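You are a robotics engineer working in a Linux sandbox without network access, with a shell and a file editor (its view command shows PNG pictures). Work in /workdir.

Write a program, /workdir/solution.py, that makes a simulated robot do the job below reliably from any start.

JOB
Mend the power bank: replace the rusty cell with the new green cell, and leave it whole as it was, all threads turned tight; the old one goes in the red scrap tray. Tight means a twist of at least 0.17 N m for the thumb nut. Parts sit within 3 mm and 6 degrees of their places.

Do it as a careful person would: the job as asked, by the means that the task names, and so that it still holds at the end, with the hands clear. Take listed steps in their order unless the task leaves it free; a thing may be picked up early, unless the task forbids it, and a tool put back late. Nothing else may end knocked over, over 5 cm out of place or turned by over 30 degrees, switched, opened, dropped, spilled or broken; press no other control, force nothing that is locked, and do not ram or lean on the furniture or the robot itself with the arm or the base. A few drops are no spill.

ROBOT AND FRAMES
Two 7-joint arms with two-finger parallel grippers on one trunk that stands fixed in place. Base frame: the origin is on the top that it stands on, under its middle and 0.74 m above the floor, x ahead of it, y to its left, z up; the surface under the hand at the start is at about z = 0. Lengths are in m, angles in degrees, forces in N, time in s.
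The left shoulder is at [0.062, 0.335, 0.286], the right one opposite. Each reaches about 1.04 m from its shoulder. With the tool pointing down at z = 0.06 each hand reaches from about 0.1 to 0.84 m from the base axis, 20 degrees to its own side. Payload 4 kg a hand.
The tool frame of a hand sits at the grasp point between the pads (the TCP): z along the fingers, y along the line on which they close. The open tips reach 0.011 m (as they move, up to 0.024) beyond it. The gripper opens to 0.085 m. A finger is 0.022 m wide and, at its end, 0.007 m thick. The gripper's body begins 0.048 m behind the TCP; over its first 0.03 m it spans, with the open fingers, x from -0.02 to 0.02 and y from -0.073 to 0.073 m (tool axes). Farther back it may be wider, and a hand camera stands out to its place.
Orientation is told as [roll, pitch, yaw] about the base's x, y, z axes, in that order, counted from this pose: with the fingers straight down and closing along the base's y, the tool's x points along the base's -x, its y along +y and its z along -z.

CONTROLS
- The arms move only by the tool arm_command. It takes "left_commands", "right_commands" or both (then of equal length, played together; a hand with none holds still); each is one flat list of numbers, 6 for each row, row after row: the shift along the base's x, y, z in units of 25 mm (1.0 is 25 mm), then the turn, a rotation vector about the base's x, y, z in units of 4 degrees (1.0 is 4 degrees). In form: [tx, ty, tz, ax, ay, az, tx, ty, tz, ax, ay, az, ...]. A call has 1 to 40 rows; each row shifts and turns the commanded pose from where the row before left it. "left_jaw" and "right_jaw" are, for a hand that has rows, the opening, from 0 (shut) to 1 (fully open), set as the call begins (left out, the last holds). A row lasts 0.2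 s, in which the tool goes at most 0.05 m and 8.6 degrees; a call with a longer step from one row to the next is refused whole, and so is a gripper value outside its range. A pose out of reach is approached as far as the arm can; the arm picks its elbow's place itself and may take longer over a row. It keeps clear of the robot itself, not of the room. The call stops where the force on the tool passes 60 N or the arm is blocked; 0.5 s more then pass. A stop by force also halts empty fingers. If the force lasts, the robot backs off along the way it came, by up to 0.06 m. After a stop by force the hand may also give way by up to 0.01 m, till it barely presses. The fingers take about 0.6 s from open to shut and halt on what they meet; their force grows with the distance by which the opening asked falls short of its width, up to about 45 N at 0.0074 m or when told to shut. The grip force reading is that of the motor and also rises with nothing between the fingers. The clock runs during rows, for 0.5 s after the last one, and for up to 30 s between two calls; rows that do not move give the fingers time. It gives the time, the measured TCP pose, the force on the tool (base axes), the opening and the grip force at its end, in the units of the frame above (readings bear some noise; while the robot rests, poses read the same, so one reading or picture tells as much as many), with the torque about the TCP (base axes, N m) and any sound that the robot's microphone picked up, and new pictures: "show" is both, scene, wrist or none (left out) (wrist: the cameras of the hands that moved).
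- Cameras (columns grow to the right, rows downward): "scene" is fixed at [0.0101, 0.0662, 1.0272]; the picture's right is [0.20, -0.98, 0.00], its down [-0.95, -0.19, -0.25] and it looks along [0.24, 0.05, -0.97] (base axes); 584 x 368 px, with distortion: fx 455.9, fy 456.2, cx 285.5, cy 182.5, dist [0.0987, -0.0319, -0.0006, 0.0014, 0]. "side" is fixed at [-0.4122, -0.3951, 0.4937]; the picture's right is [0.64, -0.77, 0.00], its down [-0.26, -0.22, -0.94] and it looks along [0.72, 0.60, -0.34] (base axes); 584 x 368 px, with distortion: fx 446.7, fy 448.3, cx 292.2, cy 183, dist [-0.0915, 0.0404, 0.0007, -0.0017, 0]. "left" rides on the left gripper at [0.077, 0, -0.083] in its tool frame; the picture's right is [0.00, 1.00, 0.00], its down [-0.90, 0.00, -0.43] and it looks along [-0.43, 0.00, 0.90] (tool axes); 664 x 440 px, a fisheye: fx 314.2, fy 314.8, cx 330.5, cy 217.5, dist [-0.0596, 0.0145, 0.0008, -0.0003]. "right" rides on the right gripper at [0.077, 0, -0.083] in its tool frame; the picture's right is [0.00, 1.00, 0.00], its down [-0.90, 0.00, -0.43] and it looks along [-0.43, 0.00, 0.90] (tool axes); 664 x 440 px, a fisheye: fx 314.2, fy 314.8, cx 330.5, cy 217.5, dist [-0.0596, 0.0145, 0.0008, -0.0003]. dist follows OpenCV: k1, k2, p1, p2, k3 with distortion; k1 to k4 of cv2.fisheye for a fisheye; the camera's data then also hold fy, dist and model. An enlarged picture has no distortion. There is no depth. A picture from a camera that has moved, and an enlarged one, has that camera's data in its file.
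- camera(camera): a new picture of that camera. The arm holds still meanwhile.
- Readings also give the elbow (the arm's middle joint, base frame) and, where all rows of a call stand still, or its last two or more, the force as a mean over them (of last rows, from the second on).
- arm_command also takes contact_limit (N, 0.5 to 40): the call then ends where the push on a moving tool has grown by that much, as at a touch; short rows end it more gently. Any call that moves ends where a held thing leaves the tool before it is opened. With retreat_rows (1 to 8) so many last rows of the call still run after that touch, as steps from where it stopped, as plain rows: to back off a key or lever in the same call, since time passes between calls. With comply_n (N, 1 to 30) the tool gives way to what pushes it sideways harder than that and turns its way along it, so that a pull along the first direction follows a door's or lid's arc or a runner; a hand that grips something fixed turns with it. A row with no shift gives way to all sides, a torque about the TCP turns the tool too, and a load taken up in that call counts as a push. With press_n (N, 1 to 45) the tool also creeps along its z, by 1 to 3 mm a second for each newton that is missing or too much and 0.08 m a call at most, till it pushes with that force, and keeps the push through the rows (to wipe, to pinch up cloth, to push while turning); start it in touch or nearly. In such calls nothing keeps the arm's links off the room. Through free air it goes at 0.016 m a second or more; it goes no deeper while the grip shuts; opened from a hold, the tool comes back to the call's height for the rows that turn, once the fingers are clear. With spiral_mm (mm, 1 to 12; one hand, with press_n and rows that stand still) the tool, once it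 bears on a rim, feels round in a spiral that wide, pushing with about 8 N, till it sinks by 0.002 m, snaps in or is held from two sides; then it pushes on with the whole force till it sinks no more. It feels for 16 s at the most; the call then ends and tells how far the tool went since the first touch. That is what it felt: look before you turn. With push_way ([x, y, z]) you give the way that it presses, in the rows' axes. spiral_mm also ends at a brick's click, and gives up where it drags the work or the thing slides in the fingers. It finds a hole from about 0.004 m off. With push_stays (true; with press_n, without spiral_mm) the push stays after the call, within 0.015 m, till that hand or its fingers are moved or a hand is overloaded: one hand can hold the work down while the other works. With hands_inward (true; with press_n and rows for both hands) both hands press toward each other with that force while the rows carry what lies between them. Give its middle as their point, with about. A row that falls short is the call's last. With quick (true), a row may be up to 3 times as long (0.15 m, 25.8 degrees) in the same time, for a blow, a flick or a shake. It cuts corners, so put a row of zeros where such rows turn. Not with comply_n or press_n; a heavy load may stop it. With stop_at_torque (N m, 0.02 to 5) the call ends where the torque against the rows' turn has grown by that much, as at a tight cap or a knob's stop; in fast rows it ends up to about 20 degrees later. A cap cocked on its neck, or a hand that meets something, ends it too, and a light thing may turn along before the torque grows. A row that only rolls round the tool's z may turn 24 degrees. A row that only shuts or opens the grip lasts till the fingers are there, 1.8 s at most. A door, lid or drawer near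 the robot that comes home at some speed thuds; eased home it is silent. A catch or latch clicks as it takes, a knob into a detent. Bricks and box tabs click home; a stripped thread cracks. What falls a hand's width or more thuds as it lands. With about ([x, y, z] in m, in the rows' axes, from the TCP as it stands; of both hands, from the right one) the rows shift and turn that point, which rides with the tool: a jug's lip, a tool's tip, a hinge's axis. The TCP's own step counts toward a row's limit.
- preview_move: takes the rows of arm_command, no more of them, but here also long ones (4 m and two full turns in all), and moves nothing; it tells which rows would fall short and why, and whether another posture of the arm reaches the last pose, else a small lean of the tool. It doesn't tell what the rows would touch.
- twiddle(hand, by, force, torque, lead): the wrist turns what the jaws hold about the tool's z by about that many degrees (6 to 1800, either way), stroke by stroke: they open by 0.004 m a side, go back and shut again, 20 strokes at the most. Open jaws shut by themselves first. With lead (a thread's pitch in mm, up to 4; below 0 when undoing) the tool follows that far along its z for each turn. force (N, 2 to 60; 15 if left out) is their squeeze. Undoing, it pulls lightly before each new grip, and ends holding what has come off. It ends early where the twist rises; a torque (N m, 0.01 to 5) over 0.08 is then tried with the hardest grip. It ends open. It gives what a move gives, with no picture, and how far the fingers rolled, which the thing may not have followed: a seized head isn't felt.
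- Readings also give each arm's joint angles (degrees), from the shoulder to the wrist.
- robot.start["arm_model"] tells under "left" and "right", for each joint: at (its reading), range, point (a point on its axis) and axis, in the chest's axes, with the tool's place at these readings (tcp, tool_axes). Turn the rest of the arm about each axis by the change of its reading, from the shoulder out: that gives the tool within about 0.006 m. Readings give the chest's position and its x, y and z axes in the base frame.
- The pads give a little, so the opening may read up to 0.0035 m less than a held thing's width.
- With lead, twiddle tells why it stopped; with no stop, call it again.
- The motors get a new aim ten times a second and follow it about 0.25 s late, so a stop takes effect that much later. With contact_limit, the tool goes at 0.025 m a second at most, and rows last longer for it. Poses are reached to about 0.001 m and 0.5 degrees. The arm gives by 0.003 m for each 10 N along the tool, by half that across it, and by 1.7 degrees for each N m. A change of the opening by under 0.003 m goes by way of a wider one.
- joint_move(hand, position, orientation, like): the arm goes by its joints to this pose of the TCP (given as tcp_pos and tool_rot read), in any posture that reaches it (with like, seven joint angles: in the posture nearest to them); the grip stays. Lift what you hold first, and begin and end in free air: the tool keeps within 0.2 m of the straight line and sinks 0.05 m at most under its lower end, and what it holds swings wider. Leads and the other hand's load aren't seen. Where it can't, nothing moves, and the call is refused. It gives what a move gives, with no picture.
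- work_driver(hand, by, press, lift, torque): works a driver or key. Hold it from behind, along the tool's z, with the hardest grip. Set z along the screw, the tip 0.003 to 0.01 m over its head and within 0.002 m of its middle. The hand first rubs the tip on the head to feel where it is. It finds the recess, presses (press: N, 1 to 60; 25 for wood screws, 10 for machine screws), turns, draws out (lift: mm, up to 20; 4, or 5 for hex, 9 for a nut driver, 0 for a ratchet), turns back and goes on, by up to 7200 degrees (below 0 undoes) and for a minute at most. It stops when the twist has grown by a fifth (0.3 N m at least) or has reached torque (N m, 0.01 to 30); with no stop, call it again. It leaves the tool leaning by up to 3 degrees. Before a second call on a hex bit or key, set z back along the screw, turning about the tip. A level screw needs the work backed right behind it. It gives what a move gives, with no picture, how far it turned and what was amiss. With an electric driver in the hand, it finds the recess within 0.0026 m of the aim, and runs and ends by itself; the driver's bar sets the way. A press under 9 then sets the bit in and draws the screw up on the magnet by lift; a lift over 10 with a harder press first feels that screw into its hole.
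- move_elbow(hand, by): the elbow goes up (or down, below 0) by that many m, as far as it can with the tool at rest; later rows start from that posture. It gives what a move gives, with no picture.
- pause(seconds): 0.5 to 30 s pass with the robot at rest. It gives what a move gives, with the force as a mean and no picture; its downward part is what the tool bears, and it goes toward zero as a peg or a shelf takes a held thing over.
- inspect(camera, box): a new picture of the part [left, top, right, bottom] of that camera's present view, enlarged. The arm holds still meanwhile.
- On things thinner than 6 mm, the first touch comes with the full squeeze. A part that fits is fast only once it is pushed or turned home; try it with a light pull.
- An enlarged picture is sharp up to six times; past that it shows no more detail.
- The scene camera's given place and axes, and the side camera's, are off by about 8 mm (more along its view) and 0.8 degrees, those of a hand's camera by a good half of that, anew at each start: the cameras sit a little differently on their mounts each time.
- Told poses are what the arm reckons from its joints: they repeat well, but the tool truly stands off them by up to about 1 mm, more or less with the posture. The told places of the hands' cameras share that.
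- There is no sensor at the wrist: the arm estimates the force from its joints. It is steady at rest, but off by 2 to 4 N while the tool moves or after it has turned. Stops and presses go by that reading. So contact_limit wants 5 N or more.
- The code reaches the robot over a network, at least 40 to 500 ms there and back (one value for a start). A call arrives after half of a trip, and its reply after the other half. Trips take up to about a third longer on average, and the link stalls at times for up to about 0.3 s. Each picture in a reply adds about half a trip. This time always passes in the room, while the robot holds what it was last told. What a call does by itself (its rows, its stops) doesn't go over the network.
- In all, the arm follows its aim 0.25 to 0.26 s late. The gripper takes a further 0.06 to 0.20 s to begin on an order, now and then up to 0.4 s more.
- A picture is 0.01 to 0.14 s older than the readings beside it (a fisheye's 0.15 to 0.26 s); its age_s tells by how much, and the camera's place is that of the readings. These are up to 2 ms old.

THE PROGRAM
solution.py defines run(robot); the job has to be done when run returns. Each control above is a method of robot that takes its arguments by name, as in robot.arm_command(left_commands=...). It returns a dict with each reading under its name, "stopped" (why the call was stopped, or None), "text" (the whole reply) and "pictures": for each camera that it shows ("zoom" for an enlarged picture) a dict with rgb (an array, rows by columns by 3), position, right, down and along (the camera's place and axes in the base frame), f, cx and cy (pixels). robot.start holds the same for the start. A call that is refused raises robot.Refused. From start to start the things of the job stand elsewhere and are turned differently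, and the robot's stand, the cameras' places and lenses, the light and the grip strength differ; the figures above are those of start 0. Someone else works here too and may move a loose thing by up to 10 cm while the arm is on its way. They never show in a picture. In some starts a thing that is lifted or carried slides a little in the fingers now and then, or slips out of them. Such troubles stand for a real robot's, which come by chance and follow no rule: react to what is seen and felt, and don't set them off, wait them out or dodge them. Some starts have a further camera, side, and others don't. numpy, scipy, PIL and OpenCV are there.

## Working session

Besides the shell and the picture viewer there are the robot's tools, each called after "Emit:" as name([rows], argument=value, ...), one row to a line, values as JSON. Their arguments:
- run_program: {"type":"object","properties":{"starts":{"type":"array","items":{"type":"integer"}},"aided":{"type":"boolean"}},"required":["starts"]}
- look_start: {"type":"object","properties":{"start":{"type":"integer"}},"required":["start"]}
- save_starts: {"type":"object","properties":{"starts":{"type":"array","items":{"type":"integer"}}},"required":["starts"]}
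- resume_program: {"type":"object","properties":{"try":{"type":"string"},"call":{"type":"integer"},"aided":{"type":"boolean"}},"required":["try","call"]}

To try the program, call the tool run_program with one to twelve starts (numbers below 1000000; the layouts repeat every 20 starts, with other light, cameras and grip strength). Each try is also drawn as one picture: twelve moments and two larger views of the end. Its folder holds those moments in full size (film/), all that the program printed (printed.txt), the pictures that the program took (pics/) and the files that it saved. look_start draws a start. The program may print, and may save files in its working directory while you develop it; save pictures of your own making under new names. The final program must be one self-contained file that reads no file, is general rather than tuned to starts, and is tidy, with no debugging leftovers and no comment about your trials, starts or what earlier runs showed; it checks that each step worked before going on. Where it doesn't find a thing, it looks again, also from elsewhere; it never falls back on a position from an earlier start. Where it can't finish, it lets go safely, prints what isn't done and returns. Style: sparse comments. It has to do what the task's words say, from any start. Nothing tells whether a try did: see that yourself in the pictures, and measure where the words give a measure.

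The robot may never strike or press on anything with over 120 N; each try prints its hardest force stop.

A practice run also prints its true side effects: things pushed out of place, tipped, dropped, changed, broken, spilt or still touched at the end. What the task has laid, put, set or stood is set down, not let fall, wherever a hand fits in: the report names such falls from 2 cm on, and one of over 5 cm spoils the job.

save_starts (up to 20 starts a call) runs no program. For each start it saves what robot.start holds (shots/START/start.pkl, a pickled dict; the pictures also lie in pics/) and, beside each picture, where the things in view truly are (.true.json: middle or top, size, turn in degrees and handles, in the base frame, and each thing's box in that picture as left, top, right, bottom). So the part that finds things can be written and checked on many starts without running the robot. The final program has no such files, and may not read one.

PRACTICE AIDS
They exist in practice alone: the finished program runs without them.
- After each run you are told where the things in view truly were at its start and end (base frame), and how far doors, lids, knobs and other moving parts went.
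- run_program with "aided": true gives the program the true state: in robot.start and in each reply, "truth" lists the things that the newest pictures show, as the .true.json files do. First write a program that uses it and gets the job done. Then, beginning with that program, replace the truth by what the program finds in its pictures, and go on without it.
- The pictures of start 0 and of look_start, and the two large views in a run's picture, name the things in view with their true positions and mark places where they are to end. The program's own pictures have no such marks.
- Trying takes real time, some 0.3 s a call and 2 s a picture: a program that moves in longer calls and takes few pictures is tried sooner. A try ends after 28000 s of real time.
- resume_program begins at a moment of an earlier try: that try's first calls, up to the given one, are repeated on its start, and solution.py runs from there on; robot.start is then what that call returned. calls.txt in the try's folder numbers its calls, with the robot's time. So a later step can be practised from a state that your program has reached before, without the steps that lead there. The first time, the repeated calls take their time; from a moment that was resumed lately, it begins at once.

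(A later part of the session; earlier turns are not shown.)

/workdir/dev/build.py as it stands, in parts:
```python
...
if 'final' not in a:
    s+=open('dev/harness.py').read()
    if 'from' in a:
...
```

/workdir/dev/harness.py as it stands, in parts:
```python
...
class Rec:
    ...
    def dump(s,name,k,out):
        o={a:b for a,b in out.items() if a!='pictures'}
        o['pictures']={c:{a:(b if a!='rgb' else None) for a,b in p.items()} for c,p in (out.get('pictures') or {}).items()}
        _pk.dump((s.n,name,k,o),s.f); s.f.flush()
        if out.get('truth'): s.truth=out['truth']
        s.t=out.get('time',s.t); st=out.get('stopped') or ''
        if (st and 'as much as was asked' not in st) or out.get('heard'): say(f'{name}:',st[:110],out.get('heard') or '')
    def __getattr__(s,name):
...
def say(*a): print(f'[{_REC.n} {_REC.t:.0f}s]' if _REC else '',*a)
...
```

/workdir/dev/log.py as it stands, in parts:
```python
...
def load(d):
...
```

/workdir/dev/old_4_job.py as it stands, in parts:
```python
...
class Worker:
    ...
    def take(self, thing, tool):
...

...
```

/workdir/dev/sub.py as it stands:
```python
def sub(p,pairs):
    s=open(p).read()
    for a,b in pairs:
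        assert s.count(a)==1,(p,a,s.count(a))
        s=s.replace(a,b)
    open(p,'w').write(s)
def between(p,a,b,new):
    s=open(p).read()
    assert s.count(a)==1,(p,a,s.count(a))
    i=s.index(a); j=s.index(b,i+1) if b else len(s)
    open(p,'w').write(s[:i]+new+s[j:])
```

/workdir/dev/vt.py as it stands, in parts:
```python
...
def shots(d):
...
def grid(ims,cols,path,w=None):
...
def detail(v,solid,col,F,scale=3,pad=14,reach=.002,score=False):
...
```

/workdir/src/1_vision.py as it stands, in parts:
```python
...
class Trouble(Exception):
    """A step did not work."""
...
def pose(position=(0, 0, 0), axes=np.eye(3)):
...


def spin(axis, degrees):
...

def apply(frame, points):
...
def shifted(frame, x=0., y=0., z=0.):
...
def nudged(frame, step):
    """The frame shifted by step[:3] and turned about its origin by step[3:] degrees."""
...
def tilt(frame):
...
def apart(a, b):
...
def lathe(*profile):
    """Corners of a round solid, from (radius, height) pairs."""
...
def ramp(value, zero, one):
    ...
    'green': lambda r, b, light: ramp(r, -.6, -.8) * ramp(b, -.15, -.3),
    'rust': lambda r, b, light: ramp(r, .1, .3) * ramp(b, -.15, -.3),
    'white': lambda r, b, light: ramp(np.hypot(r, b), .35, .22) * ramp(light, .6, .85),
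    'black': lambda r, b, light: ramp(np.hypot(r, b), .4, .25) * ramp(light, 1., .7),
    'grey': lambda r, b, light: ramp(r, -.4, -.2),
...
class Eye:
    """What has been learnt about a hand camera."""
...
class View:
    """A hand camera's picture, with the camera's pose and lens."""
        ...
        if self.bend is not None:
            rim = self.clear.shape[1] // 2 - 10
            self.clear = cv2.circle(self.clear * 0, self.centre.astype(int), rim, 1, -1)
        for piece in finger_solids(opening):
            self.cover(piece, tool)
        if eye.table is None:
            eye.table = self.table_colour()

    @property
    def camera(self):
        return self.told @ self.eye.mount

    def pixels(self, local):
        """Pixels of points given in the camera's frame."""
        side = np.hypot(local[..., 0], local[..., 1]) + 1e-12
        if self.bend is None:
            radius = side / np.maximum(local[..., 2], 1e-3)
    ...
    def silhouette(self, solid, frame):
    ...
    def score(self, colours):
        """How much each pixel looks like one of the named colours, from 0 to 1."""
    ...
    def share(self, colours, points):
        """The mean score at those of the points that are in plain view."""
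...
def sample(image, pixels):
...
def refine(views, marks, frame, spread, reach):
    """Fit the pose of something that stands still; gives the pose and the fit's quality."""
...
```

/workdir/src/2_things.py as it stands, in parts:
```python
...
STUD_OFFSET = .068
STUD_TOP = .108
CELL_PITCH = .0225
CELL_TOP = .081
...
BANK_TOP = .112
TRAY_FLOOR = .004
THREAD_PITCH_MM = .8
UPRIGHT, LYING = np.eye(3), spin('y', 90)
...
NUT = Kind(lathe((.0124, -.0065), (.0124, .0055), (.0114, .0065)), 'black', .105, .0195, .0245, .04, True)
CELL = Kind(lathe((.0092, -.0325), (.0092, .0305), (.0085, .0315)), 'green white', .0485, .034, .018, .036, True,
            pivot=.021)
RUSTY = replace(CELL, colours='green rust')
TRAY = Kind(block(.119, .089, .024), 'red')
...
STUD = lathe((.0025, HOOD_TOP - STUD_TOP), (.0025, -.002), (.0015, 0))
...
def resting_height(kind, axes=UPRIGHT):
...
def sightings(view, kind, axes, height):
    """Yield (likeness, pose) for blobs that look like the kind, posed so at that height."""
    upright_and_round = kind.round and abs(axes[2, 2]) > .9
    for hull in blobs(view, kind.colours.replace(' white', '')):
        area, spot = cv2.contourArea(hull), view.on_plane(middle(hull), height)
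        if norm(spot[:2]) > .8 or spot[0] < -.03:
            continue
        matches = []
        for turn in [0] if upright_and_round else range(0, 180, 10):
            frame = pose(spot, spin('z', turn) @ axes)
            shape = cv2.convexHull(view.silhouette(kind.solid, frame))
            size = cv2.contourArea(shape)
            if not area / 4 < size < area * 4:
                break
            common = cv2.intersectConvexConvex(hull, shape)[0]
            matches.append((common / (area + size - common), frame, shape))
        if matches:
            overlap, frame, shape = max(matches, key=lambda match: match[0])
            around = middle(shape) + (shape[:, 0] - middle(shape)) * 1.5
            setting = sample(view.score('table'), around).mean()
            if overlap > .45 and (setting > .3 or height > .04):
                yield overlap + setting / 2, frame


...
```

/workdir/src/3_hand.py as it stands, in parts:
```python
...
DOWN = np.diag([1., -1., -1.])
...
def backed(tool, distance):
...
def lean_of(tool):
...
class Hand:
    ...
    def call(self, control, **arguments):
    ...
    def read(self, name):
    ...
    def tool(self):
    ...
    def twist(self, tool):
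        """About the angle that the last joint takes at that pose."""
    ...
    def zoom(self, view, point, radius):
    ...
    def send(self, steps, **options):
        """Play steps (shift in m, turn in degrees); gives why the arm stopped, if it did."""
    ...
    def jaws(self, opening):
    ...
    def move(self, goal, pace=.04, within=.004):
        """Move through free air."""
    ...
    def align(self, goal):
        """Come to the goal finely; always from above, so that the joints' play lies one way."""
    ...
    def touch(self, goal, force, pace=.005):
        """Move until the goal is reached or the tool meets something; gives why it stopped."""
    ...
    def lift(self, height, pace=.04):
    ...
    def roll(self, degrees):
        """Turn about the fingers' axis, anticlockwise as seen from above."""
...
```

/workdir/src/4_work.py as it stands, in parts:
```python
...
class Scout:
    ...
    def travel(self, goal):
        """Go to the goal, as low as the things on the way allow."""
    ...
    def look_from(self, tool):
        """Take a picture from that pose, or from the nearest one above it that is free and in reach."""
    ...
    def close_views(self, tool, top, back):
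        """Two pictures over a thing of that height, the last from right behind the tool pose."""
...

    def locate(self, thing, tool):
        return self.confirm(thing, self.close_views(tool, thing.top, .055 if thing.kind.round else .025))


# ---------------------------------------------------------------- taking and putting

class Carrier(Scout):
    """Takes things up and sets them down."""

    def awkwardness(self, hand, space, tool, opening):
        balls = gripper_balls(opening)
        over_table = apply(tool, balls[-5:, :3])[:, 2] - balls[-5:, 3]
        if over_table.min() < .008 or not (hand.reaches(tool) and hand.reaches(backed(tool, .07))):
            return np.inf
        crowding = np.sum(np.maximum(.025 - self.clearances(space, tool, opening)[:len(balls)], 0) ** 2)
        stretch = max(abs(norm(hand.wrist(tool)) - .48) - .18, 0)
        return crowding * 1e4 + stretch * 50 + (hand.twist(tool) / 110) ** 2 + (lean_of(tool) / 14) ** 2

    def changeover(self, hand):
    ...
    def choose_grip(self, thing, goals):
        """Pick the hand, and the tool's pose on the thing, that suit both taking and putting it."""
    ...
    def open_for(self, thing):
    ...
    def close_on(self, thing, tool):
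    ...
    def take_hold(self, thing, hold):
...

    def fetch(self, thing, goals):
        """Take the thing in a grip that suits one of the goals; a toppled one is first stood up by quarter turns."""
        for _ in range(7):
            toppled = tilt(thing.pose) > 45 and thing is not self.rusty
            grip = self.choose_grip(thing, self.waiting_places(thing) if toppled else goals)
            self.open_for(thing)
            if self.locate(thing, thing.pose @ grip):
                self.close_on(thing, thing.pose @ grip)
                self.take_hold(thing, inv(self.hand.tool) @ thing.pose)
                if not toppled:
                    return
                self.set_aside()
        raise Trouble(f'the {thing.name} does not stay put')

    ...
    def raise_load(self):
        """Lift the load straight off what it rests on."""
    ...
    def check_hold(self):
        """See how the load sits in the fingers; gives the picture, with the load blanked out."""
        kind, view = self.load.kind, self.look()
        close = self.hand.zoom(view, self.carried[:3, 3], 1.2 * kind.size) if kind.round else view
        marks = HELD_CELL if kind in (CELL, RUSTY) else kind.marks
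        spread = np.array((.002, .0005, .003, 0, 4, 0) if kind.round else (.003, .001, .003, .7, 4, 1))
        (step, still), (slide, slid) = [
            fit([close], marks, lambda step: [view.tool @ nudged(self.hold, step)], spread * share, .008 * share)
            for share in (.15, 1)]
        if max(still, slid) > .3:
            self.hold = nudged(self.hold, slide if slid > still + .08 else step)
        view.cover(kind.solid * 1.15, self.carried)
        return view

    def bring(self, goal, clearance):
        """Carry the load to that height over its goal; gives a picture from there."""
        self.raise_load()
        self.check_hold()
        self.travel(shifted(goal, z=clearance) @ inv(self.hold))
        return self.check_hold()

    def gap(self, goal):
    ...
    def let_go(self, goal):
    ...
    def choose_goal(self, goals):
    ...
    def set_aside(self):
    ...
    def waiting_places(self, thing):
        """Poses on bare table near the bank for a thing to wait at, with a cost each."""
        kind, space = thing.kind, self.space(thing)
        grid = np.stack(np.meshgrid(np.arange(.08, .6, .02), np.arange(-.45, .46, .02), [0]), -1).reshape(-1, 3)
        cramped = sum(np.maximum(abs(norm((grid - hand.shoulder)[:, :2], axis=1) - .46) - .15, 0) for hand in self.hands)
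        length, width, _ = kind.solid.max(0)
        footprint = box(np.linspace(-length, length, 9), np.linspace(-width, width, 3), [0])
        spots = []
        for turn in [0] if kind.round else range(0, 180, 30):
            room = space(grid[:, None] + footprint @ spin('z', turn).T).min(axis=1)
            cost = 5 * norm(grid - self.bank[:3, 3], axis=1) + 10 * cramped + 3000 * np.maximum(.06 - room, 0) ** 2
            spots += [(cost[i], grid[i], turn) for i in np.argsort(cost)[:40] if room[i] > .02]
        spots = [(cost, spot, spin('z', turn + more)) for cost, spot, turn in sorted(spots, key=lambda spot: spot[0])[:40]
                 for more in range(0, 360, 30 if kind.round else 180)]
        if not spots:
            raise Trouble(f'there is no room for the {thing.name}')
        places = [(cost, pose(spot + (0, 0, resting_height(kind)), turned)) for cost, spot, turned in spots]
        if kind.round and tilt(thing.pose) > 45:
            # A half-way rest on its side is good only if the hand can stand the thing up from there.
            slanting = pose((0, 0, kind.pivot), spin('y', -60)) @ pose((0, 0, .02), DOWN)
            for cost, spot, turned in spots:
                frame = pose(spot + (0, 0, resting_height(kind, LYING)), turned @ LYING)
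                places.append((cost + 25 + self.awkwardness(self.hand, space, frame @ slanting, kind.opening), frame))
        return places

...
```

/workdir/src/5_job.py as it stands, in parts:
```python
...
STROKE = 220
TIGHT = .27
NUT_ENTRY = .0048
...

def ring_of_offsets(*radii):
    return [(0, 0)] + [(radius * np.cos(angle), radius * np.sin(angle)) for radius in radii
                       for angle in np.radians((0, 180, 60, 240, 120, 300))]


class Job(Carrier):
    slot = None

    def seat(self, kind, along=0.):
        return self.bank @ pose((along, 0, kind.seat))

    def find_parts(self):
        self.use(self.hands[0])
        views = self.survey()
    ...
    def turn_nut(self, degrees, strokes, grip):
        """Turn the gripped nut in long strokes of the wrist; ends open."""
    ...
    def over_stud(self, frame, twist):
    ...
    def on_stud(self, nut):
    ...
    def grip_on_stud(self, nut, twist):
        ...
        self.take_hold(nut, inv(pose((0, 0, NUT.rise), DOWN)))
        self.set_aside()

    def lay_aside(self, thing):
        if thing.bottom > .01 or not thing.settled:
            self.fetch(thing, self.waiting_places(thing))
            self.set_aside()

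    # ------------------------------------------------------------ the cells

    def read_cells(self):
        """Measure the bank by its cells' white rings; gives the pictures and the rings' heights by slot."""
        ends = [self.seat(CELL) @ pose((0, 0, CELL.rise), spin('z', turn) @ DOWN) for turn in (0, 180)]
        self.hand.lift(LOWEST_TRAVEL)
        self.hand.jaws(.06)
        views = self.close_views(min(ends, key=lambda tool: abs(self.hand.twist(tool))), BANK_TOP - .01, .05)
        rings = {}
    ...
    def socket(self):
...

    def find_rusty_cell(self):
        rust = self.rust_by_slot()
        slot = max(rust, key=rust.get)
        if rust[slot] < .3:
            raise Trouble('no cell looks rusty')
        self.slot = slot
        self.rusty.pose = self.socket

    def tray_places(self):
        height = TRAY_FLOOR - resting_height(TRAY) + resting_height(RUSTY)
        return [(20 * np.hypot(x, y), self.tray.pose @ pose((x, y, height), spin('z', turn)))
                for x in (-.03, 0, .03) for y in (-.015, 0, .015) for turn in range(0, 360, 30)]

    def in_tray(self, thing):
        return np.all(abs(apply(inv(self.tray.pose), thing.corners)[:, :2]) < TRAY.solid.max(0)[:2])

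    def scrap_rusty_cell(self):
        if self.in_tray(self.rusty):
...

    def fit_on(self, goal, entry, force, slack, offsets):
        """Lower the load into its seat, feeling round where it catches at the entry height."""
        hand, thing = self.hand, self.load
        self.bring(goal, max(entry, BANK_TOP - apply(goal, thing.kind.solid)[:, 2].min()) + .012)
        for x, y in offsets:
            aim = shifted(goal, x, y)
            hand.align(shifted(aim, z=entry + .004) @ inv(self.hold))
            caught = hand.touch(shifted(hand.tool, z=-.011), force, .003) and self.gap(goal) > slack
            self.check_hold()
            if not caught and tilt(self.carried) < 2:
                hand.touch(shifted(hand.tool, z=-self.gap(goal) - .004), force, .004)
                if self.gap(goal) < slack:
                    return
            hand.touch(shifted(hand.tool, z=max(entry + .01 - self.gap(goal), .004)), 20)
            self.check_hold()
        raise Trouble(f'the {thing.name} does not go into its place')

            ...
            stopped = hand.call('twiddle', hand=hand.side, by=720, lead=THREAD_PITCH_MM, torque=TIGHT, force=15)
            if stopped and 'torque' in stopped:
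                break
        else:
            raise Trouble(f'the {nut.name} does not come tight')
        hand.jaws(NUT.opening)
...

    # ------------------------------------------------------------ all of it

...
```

View /tmp/m.png

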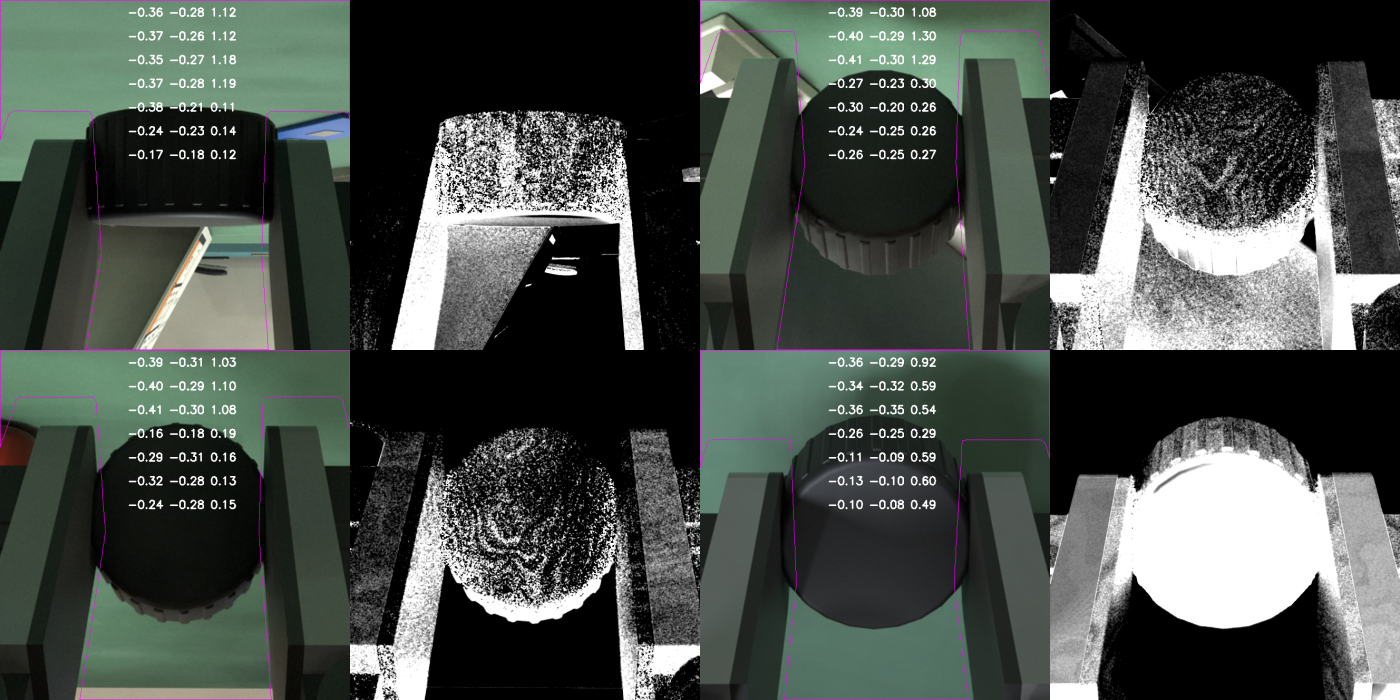

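```bash
cd /workdir && python3 - <<'EOF'
import sys; sys.path.insert(0,'dev')
from sub import *
sub('src/1_vision.py',[("ramp(np.hypot(r, b), .4, .25) * ramp(light, 1., .7),","ramp(np.hypot(r, b), .4, .25) * ramp(light, 1., .7) + ramp(light, .42, .3),")])
sub('src/4_work.py',[("""        if max(still, slid) > .3:
            self.hold = nudged(self.hold, slide if slid > still + .08 else step)
""","""        if slid > max(still + .08, .38):
            self.hold = nudged(self.hold, slide)
        elif still > .3:
            self.hold = nudged(self.hold, step)
"""),
("""        self.raise_load()
        self.check_hold()
        self.travel(""","""        self.raise_load()
        self.travel(""")])
between('src/5_job.py',"    def locate(self","    def find_rusty_cell",'''    def locate(self, thing, tool):
        """A cell that stands in the socket is measured by its neighbours."""
        if thing.kind not in (CELL, RUSTY) or apart(thing.pose, self.socket) > .005 or thing.top > CELL_TOP + .02:
            return super().locate(thing, tool)
        self.read_cells()
        thing.pose = pose((*self.socket[:2, 3], thing.pose[2, 3]), thing.pose[:3, :3])
        self.open_for(thing)
        self.travel(backed(tool, BANK_TOP + .04 - tool[2, 3]))
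        return True

''')
between('src/5_job.py',"    def tray_places(","    def in_tray(",'''    def tray_places(self):
        floor = self.tray.pose @ pose((0, 0, TRAY_FLOOR - resting_height(TRAY)))
        standing = [(20 * np.hypot(x, y), floor @ pose((x, y, resting_height(RUSTY)), spin('z', turn)))
                    for x in (-.03, 0, .03) for y in (-.015, 0, .015) for turn in range(0, 360, 30)]
        lying = [(3, floor @ pose((0, 0, resting_height(RUSTY, LYING)), spin('z', turn) @ spin('y', slope)))
                 for turn in (0, 180) for slope in (90, -90)]
        return standing + lying

''')
between('src/5_job.py',"    def fit_on(","    # ------------------------------------------------------------ all of it",'''    def fit_on(self, goal, entry, slack, spacing, aside=0.):
        """Lower the load into its seat; where it catches at the entry height, try again round about."""
        hand, thing = self.hand, self.load
        clearance = BANK_TOP + .012 - apply(goal, thing.kind.solid)[:, 2].min()
        offsets = [spin('z', angle) @ (spacing, 0, 0) for angle in (0, 180, 60, 240, 120, 300)]
        for offset in [np.zeros(3)] * 2 + offsets:
            self.bring(shifted(goal, *self.bank[:3, 1] * aside), clearance)
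            aim = shifted(goal, *offset)
            hand.move(shifted(aim, z=clearance) @ inv(self.hold))
            if hand.touch(shifted(aim, z=entry + .005) @ inv(self.hold), 10):
                continue
            hand.align(shifted(aim, z=entry + .005) @ inv(self.hold))
            if not thing.kind.round:
                hand.touch(shifted(hand.tool, z=-.011), 10, .003)
                self.check_hold()
                if tilt(self.carried) > 2 or self.gap(goal) > entry - .002:
                    continue
            hand.touch(shifted(hand.tool, z=-self.gap(goal) - .005), 10, .004)
            if self.gap(goal) < slack:
                return
        raise Trouble(f'the {thing.name} does not go into its place')

    def insert_cell(self):
        def sockets():
            return [(0, self.socket @ pose(axes=spin('z', turn))) for turn in (0, 180)]

        if tilt(self.cell.pose) < 45:
            self.choose_grip(self.cell, sockets())
        self.read_cells()
        self.fetch(self.cell, sockets())
        goal = self.choose_goal(sockets())
        self.fit_on(goal, .036, .016, .0018, aside=.022)
        self.let_go(goal)
        _, heights = self.read_cells()
        if abs(heights.get(self.slot, 0) - np.median(list(heights.values()))) > .002:
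            self.cell.pose = shifted(goal, z=.008)
            raise Trouble('the new cell does not stand home in its socket')

    # ------------------------------------------------------------ closing

    def put_back(self, thing, entry, slack):
        def seats():
            return [(0, self.seat(thing.kind)), (8, self.seat(thing.kind) @ pose(axes=spin('z', 180)))]

        self.fetch(thing, seats())
        goal = self.choose_goal(seats())
        self.fit_on(goal, entry, slack, .0013)
        self.let_go(goal)
        views = self.close_views(goal @ inv(self.hold), thing.top, .03)
        thing.pose, quality = refine(views, thing.kind.marks, goal, (.002, .002, .004, 2, 2, 1), .007)
        if quality.min() < .45 or abs(thing.pose[2, 3] - goal[2, 3]) > .0025 or tilt(thing.pose) > 1.5:
            raise Trouble(f'the {thing.name} does not lie home')

    def find_stud(self, seat):
        """The nut's seat, corrected by enlarged pictures of the stud taken past the held nut."""
        hand, views = self.hand, []
        for back in .03, 0:
            view = self.look_from(shifted(seat, z=.04) @ inv(self.hold) @ pose((-back, 0, 0)))
            views.append(hand.zoom(view, seat[:3, 3], .012))
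        tip, quality = refine(views, [(STUD, 'bare')], pose((*seat[:2, 3], STUD_TOP)), (.001, .001, .0004, 0, 0, 0), .002)
        return pose((*tip[:2, 3], NUT.seat), seat[:3, :3]) if quality.min() > .4 else seat

    def set_on_stud(self, nut, side):
        seat = self.seat(NUT, side * STUD_OFFSET)
        self.fetch(nut, [(0, seat @ pose(axes=spin('z', turn))) for turn in range(0, 360, 90)])
        hand = self.hand
        goal = self.over_stud(seat, STROKE / 2) @ pose((0, 0, NUT.rise), DOWN)
        self.bring(goal, .045)
        goal = self.find_stud(goal)
        self.check_hold()
        hand.align(shifted(goal, z=NUT_ENTRY + .009) @ inv(self.hold))
        hand.touch(shifted(hand.tool, z=-.014), 6, .003)
        hand.send([np.zeros(6)] * 2, press_n=8, spiral_mm=4)
        if self.gap(goal) > NUT_ENTRY + .0025:
            raise Trouble(f'the {nut.name} does not go onto its stud')
        self.load, nut.pose = None, goal

    def screw_on(self, nut, side):
        if self.on_stud(nut):
            self.grip_on_stud(nut, STROKE / 2)
        else:
            self.set_on_stud(nut, side)
        hand = self.hand
        self.turn_nut(-STROKE, 8, .02)
        hand.roll(STROKE / 2)
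        for _ in range(3):
            stopped = hand.call('twiddle', hand=hand.side, by=720, lead=THREAD_PITCH_MM, torque=TIGHT, force=15)
            if stopped and 'torque' in stopped:
                break
        else:
            raise Trouble(f'the {nut.name} does not come tight')
        hand.jaws(NUT.opening)
        hand.lift(BANK_TOP + .04, .012)

''')
between('src/5_job.py',"def ring_of_offsets","class Job","")
sub('dev/harness.py',[("        if (st and","        if 'spiral_mm' in k: say('spiral:',st,out['text'].split('time:')[0][:400])\n        elif (st and")])
EOF
dev/build.py from=runs/016_start1:7
```

```text
resume runs/016_start1 n 245 t 569.2 ['245 569.2 s arm_command']
1451 lines
```

Emit:
resume_program(try="016_start1", call=245, aided=true)

```text
start 1: the program ran to its end; ended at 1400 s after 336 calls; force stops 0; side effects: none; picture: runs/020_start1/film.png
truly, at the start (base frame, m): green cell middle [0.381, 0.078, 0.033], turned 70.0 degrees; yellow hood middle [0.228, -0.09, 0.075], turned -90.0 degrees; thumb nut middle [0.228, -0.022, 0.105], turned -90.0 degrees; thumb nut middle [0.228, -0.158, 0.105], turned -90.0 degrees; scrap top [0.314, -0.195, 0.004], turned 93.0 degrees; leaflet middle [0.578, -0.111, 0.133], turned -98.0 degrees; ring binder middle [0.588, -0.64, 0.159], turned -90.0 degrees; magnifying glass middle [0.618, 0.33, 0.009], turned -65.0 degrees; red scrap tray middle [0.314, -0.195, 0.012], turned 93.0 degrees
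truly, at the end (base frame, m): green cell middle [0.227, -0.045, 0.049], turned -86.0 degrees; green cell middle [0.227, -0.067, 0.049], turned -87.0 degrees; green cell middle [0.228, -0.09, 0.049], turned 116.0 degrees; green cell middle [0.228, -0.112, 0.049], turned -88.0 degrees; green cell middle [0.228, -0.135, 0.049], turned -84.0 degrees; blue contact board middle [0.228, -0.09, 0.087], turned -89.0 degrees; yellow hood middle [0.228, -0.091, 0.075], turned -89.0 degrees; thumb nut middle [0.227, -0.022, 0.105], turned 23.0 degrees; thumb nut middle [0.228, -0.158, 0.105], turned -23.0 degrees; rusty cell middle [0.318, -0.198, 0.037], turned -177.0 degrees; scrap top [0.314, -0.195, 0.004], turned 93.0 degrees; power bank middle [0.212, -0.09, 0.056], turned -90.0 degrees; red scrap tray middle [0.314, -0.195, 0.012], turned 93.0 degrees; leaflet middle [0.578, -0.111, 0.133], turned -98.0 degrees
Trying to tighten the first nut: the first thumb nut does not come tight
Trying to tighten the second nut: the second thumb nut does not come tight
```

```bash
cd /workdir; cut -c1-330 runs/020_start1/out.txt | grep -v "align"
```

```text
[245 569s] == 7 put in the new cell
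[245 569s]    grip new cell right turn 45 lean 0
[250 578s]    cells [ 0.  -0.2  0.4]q1.0 [0.  0.  0.5]q1.0 [0. 0. 0.]q0.0 [ 0.1 -0.1  1. ]q1.0 [ 0.1 -0.1  0.9]q1.0 bank [228.1 -90.1] 90.47
[250 578s]    grip new cell right turn 45 lean 0
[255 585s]    locate new cell True [380.8  78.4  32. ] 45.5 tilt 0.0 [0.57 0.85] err [-0.2  0.4 -1. ] yaw 0.0 Ttilt 0
[257 590s]      touch False [-0.1 -0.3  0.2] z 66.2 F [4.0, -0.6, 0.4]
[259 595s]      touch False [-0.1  0.2 -0.1] z 96.9 F [-0.7, 0.9, -2.3]
[263 601s]    hold new cell [-0.5 -0.2 33.2] d [-0.6 -0.2 -1.4 -0.  -0.3  0. ] [0.78] w 0.0184 err [-0.9 -0.7  0.6] yaw 0.0 Ttilt 0
[265 608s]      touch False [-0.3 -0.2 -0.6] z 122.1 F [-1.3, -1.2, 1.5]
[270 618s]      touch True [ 0.2 -0.3  5.6] z 82.3 F [-2.2, -1.7, 3.0]
[270 618s]    let go new cell [228.1 -90.1  48.5] 90 gap 0.6
[278 629s]    cells [-0.  -0.1  0.3]q1.0 [-0.1  0.1  0.4]q1.0 [ 0.4 -0.4  0.3]q1.0 [-0.  -0.   0.5]q1.0 [-0.  -0.   0.6]q1.0 bank [228.2 -90. ] 90.47
[278 629s] == 8 put back the contact board
[278 629s]    grip contact board right turn 120 lean 0
[284 639s]    locate contact board True [ 80.2 151.    1.8] 119.8 tilt 0.0 [0.98 0.99] err [-0.8  0.  -4.2] yaw 0.8 Ttilt 0
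[289 649s]      touch False [-0.1 -0.5  0.3] z 28.1 F [0.7, -2.3, -0.7]
[291 653s]      touch False [-0.1  0.  -0.7] z 56.7 F [-0.9, -0.8, 0.0]
[294 661s]    hold contact board [-0.1 -0.5 26.6] d [-0.3 -0.5  0.1  0.   0.1 -0.4] [0.89] w 0.016 err [-1.   0.1 -4.5] yaw -0.1 Ttilt 0
[296 665s]      touch False [ 0.4 -0.4  0.6] z 141.2 F [-0.8, 0.8, -0.5]
[300 672s]      touch False [0.  0.1 0.2] z 129.8 F [0.8, 1.2, -0.5]
[301 672s]    hold contact board [-0.1 -0.5 26.7] d [-0.   0.1  0.1 -0.  -0.   0. ] [0.98] w 0.016 err [-0.6  0.4 -4.9] yaw 0.3 Ttilt 0
[302 675s]      touch True [ 0.2 -0.1  4.2] z 108.9 F [0.8, -0.6, 2.4]
[302 675s]    let go contact board [228.2 -90.   83. ] 90 gap -0.8
[311 687s] == 9 put back the hood
[311 687s]    grip hood right turn 90 lean 0
[317 697s]    locate hood True [199.7 169.8  23.8] 90.3 tilt 0.0 [0.99 0.99] err [-0.3  0.8  0.8] yaw 0.3 Ttilt 0
[321 706s]      touch False [-0.4 -0.6  0.3] z 46.1 F [-0.2, 1.4, -1.2]
[323 710s]      touch False [ 0.3  0.5 -0. ] z 75.9 F [-0.6, -1.7, 0.0]
[326 717s]    hold hood [ 0.1 -0.5 22.9] d [-0.4 -0.5  0.2 -0.1 -0.  -0.2] [1.] w 0.0441 err [-0.3 -0.1  0.9] yaw 0.6 Ttilt 0
[328 723s]      touch False [-0.1  0.2 -0.1] z 115.1 F [1.6, 1.2, -0.1]
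[331 728s]      touch False [ 0.9  0.6 -0.4] z 103.5 F [3.0, 0.6, 0.0]
[332 728s]    hold hood [ 0.4 -0.8 22.8] d [ 0.3 -0.3 -0.1 -0.  -0.1 -0. ] [0.99] w 0.0441 err [-0.4 -0.  -0.3] yaw 0.3 Ttilt 0
[333 730s]      touch True [-0.7 -0.6  5.2] z 98.3 F [-1.6, 0.1, 1.2]
[333 730s]    let go hood [228.2 -90.   75.2] 90 gap 0.2
[340 740s] == 10 tighten the first nut
[340 740s]    grip first thumb nut right turn 45 lean 15
[347 751s]    locate first thumb nut True [319.7 -70.5   6.7] 45.5 tilt 0.0 [0.84 0.89] err [-0.3  0.5 -0.3] yaw 0.0 Ttilt 0
[349 756s]      touch False [0.1 0.2 0.7] z 28.6 F [1.7, 1.1, 1.2]
[351 760s]      touch False [-0.3  0.   0.3] z 58.7 F [-0.9, 0.6, -0.9]
[355 767s]    hold first thumb nut [ 0.3  0.1 22.1] d [-0.   0.1 -0.4 -0.   0.2  0. ] [1.] w 0.0243 err [-0.2  0.   0.9] yaw 0.0 Ttilt 1
[361 773s]    stud [227.9 -21.9 108.6] moved [0.3 0.1 0.6] [0.82 0.91]
[363 773s]    hold first thumb nut [ 0.4  0.1 22.1] d [ 0.1 -0.  -0.1 -0.   0.3  0. ] [1.] w 0.0243 err [0.5 0.5 0.2] yaw 0.0 Ttilt 0
[365 779s]      touch True [0.3 0.4 5.7] z 131.8 F [-0.2, -2.1, 1.4]
[366 788s] spiral: stopped in row 2 (right hand): it sank and bears again, or is held from two sides; the commanded pose is now the measured one 
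[405 900s] twiddle: the grip shut on nothing 
[406 902s] twiddle: the jaws are shut, and hold nothing 
[407 904s] twiddle: the jaws are shut, and hold nothing 
Trying to tighten the first nut: the first thumb nut does not come tight
[407 904s] !! TROUBLE; recover
[409 908s] == 10 tighten the first nut
[414 919s]    locate first thumb nut True [227.3 -22.1 105.9] 172.2 tilt 0.0 [1.   0.98] err [-0.7 -0.1 -0.1] yaw 0.0 Ttilt 0
[419 928s]      touch False [-0.1  0.5  1. ] z 126.4 F [0.7, -0.6, 1.2]
[459 1032s] twiddle: the twist at the wrist rose to the torque asked for 
[461 1035s] == 11 tighten the second nut
[461 1035s]    grip second thumb nut right turn 60 lean 15
[468 1044s]    locate second thumb nut True [320.9   9.6   6.8] 60.5 tilt 0.0 [0.92 0.91] err [-0.1  0.6 -0.2] yaw 0.0 Ttilt 0
[470 1049s]      touch False [-0.1 -0.  -0. ] z 28.0 F [-0.8, 1.2, -1.3]
[472 1054s]      touch False [-0.3 -0.1  0.4] z 58.2 F [-0.4, -1.1, -1.2]
[476 1059s]    hold second thumb nut [ 0.2  0.2 21.5] d [-0.3  0.2 -0.5  0.   0.   0. ] [0.78] w 0.0243 err [0.3 0.4 0.8] yaw 0.0 Ttilt 0
[482 1066s]    stud [ 228.4 -157.8  108.1] moved [-0.3  0.2  0.1] [0.93 0.96]
[484 1066s]    hold second thumb nut [ 0.1  0.2 21.2] d [-0.1  0.  -0.2  0.   0.3  0. ] [0.97] w 0.0243 err [-0.4 -0.2  0.7] yaw 0.0 Ttilt 0
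[487 1073s]      touch True [-0.1  0.1  5.2] z 131.4 F [-0.1, 1.8, 2.6]
[488 1091s] spiral:  
[528 1268s] twiddle: the grip shut on nothing 
[529 1270s] twiddle: the jaws are shut, and hold nothing 
Trying to tighten the second nut: the second thumb nut does not come tight
[529 1270s] !! TROUBLE; recover
[531 1273s] == 11 tighten the second nut
[536 1284s]    locate second thumb nut True [ 228.2 -157.3  105.7] 156.8 tilt 0.0 [0.97 0.89] err [-0.8 -0.3 -0.3] yaw 0.0 Ttilt 0
[538 1289s]      touch False [0.4 0.1 0.5] z 125.7 F [1.1, 0.4, -0.5]
[578 1394s] twiddle: the twist at the wrist rose to the torque asked for 
[581 1400s] end; real 1100
```

```bash
cd /workdir && python3 - <<'EOF'
import sys; sys.path.insert(0,'dev')
from sub import *
sub('src/1_vision.py',[("ramp(r, .1, .3) * ramp(b, -.15, -.3),","ramp(r, .1, .3) * ramp(b + r / 4, -.1, -.25),")])
sub('src/2_things.py',[("sample(view.score('table'), around)","sample(view.score('table red'), around)")])
sub('src/4_work.py',[("""        return crowding * 1e4 + stretch * 50 + (hand.twist(tool) / 110) ** 2 + (lean_of(tool) / 14) ** 2
""","""        leaning = (lean_of(tool) / 14) ** 2 + 4 * (lean_of(tool) > 8)
        return crowding * 1e4 + stretch * 50 + leaning + (hand.twist(tool) / 110) ** 2
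"""),("else 45\n","else 60\n"),("cost + 25 + self","cost + 35 + self")])
between('src/4_work.py',"    def fetch(","    @property",'''    def take(self, thing, goals):
        """Grip the thing in a way that suits one of the goals; gives whether it was where it was thought to be."""
        grip = self.choose_grip(thing, goals)
        self.open_for(thing)
        if not self.locate(thing, thing.pose @ grip):
            return False
        self.close_on(thing, thing.pose @ grip)
        self.take_hold(thing, inv(self.hand.tool) @ thing.pose)
        return True

    def fetch(self, thing, goals):
        """Take the thing for one of the goals; one that lies awry is first set straight, by quarter turns."""
        for _ in range(8):
            straight = thing is self.rusty or thing.settled and tilt(thing.pose) < 45
            if self.take(thing, goals if straight else self.waiting_places(thing)):
                if straight and not (thing.kind is NUT and lean_of(self.hold) > 4):
                    return
                self.set_aside()
        raise Trouble(f'the {thing.name} does not stay put')

''')
between('src/5_job.py',"    def lay_aside(","    # ------------------------------------------------------------ the cells",'''    def lay_aside(self, thing):
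        for _ in range(4):
            if thing.settled and thing.bottom < .01:
                return
            if self.take(thing, self.waiting_places(thing)):
                return self.set_aside()
        raise Trouble(f'the {thing.name} does not stay put')

''')
sub('src/5_job.py',[("""        hand.send([np.zeros(6)] * 2, press_n=8, spiral_mm=4)
        if self.gap(goal) > NUT_ENTRY + .0025:
""","""        if self.gap(goal) > NUT_ENTRY + .002:
            hand.send([np.zeros(6)] * 2, press_n=8, spiral_mm=4)
        if abs(self.gap(goal) - NUT_ENTRY) > .0025:
""")])
EOF
cat > /tmp/a.py <<'EOF'
exec(open('/workdir/dev/vt.py').read())
ims=[]
for run,ns,P in ('runs/016_start3',(228,230),(.319,-.191,.0365)),('runs/016_start1',(229,231),(.318,-.198,.0365)):
  st=pickle.load(open(run+'/state_7.pkl','rb')); eye=Eye(**st['hands'][0]['eye'])
  S=shots(run); ns=[n for n in S if 226<=n<=232][:2]
  vs=[View(S[n][0],eye,*S[n][1:3]) for n in ns]
  f,q=refine(vs,RUSTY.marks,pose(P),(.006,.006,.0007,0,0,0),.006); print(ns,f[:3,3],q)
  for v in vs: ims+=[detail(v,RUSTY.solid,RUSTY.colours,f,3,20),detail(v,RUSTY.solid,RUSTY.colours,f,3,20,score=True)]
  n=[n for n in S if 203<=n<=207][-1]; v=View(S[n][0],eye,*S[n][1:3]); print('rust',[round(float(v.share('rust',apply(st['bank'],lathe((.003, CELL_TOP), (.006, CELL_TOP))+(s*CELL_PITCH,0,0)))),2) for s in range(-2,3)])
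grid(ims,8,'/tmp/m.png',1500)
EOF
python3 /tmp/a.py; dev/build.py
```

```text
[228, 230] [ 0.32022799 -0.19080779  0.0370073 ] [0.375      0.55555556]
rust [0.0, 0.0, 0.97, 0.0, 0.0]
[229, 231] [ 0.31602964 -0.19748789  0.03629002] [0.39393939 0.1372549 ]
rust [0.0, 0.0, 0.97, 0.0, 0.0]
1460 lines
```

View /tmp/m.png

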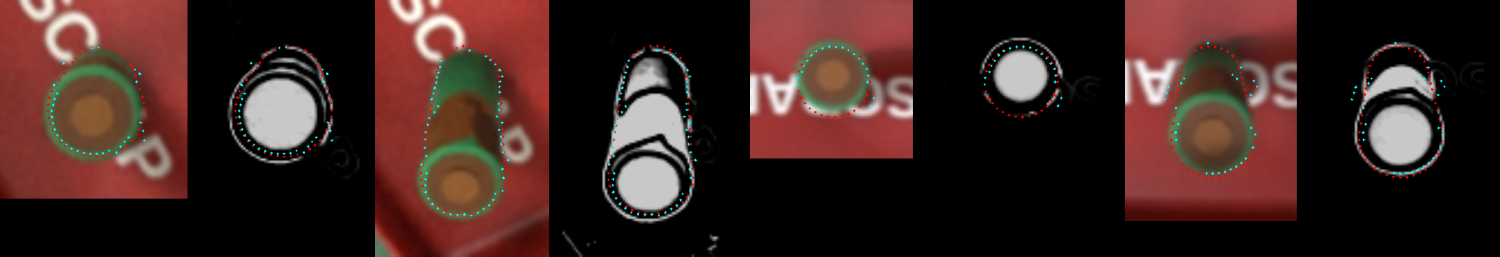

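```bash
cd /workdir && python3 - <<'EOF'
import sys; sys.path.insert(0,'dev')
from sub import *
sub('src/1_vision.py',[("    'white':","    'tarnished': lambda r, b, light: ramp(b, -.08, -.18) * ramp(np.hypot(r + .4, b + .3), .08, .14) * ramp(r, 1.2, .9),\n    'white':")])
sub('src/2_things.py',[("colours='green rust'","colours='tarnished'")])
EOF
python3 /tmp/a.py; dev/build.py
```

```text
[228, 230] [ 0.31892353 -0.19153113  0.03669154] [0. 0.]
rust [0.0, 0.0, 0.97, 0.0, 0.0]
[229, 231] [ 0.31753636 -0.19731542  0.03654542] [0.21212121 0.09803922]
rust [0.0, 0.0, 0.97, 0.0, 0.0]
1461 lines
```

View /tmp/m.png

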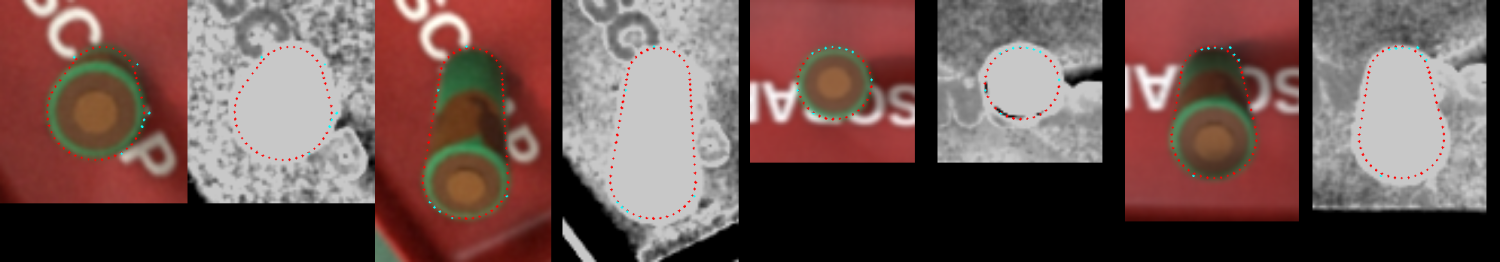

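```bash
cd /workdir && cat > /tmp/b.py <<'EOF'
exec(open('/workdir/dev/vt.py').read())
im=np.full((700,900,3),255,np.uint8)
def put(r,b,c):
    for x,y in zip(r.ravel(),b.ravel()): cv2.circle(im,(int(450+x*280),int(200-y*350)),1,c,-1)
for run,P in ('runs/016_start3',(.319,-.191,.0365)),('runs/016_start1',(.318,-.198,.0365)):
  st=pickle.load(open(run+'/state_7.pkl','rb')); eye=Eye(**st['hands'][0]['eye'])
  S=shots(run)
  for n in [n for n in S if 226<=n<=232][:2]:
    v=View(S[n][0],eye,*S[n][1:3]); m=np.zeros(v.clear.shape,np.uint8); cv2.fillPoly(m,[v.silhouette(RUSTY.solid,pose(P)).astype(np.int32)],1)
    r,b,l=v.shades; inn=cv2.erode(m,np.ones((5,5)))>0; out=(cv2.dilate(m,np.ones((17,17)))>0)&(cv2.dilate(m,np.ones((7,7)))==0)
    put(r[inn],b[inn],(0,140,0)); put(r[out],b[out],(0,0,255))
    t=(v.score('table')>.3); put(r[t][::300],b[t][::300],(200,0,0))
for x in np.arange(-1.5,1.6,.5): cv2.line(im,(int(450+x*280),0),(int(450+x*280),700),(180,180,180)); cv2.putText(im,f'{x}',(int(450+x*280),15),0,.5,(0,0,0))
for y in np.arange(-1.25,.6,.25): cv2.line(im,(0,int(200-y*350)),(900,int(200-y*350)),(180,180,180)); cv2.putText(im,f'{y}',(0,int(200-y*350)),0,.5,(0,0,0))
cv2.imwrite('/tmp/m.png',im)
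EOF
python3 /tmp/b.py
```

```text
(no output)
```

View /tmp/m.png

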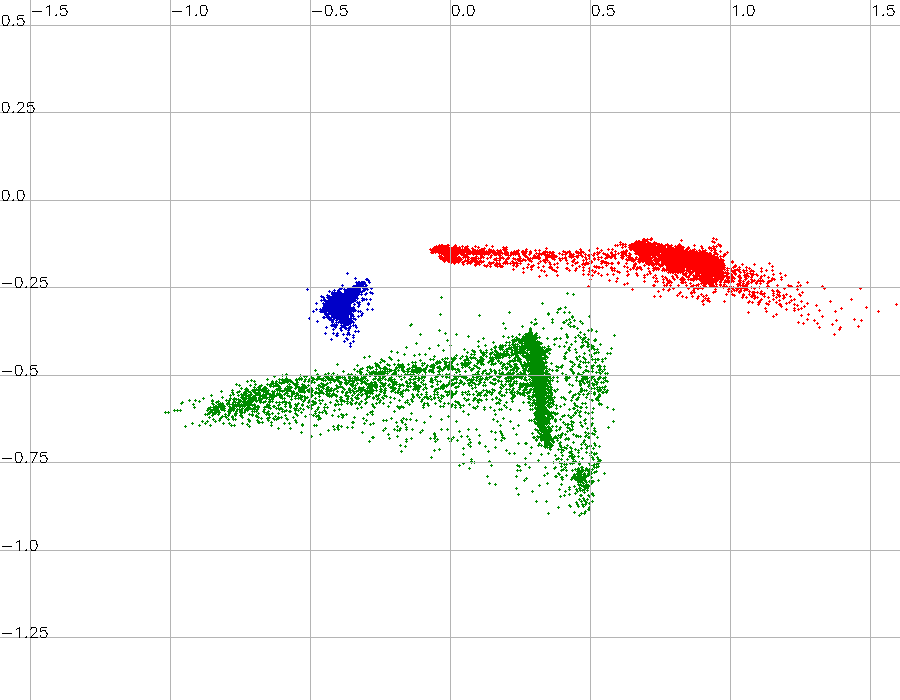

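```bash
cd /workdir && python3 - <<'EOF'
import sys; sys.path.insert(0,'dev')
from sub import *
sub('src/1_vision.py',[("ramp(b, -.08, -.18) * ramp(np.hypot(r + .4, b + .3), .08, .14) * ramp(r, 1.2, .9),","ramp(b - .15 * r, -.31, -.41) * ramp(r, .75, .55),")])
EOF
python3 /tmp/a.py; dev/build.py
```

```text
[228, 230] [ 0.31934647 -0.19138282  0.03730198] [0.83333333 0.96825397]
rust [0.0, 0.0, 0.97, 0.0, 0.0]
[229, 231] [ 0.3172886  -0.19722895  0.03670085] [0.87878788 0.78431373]
rust [0.0, 0.0, 0.97, 0.0, 0.0]
1461 lines
```

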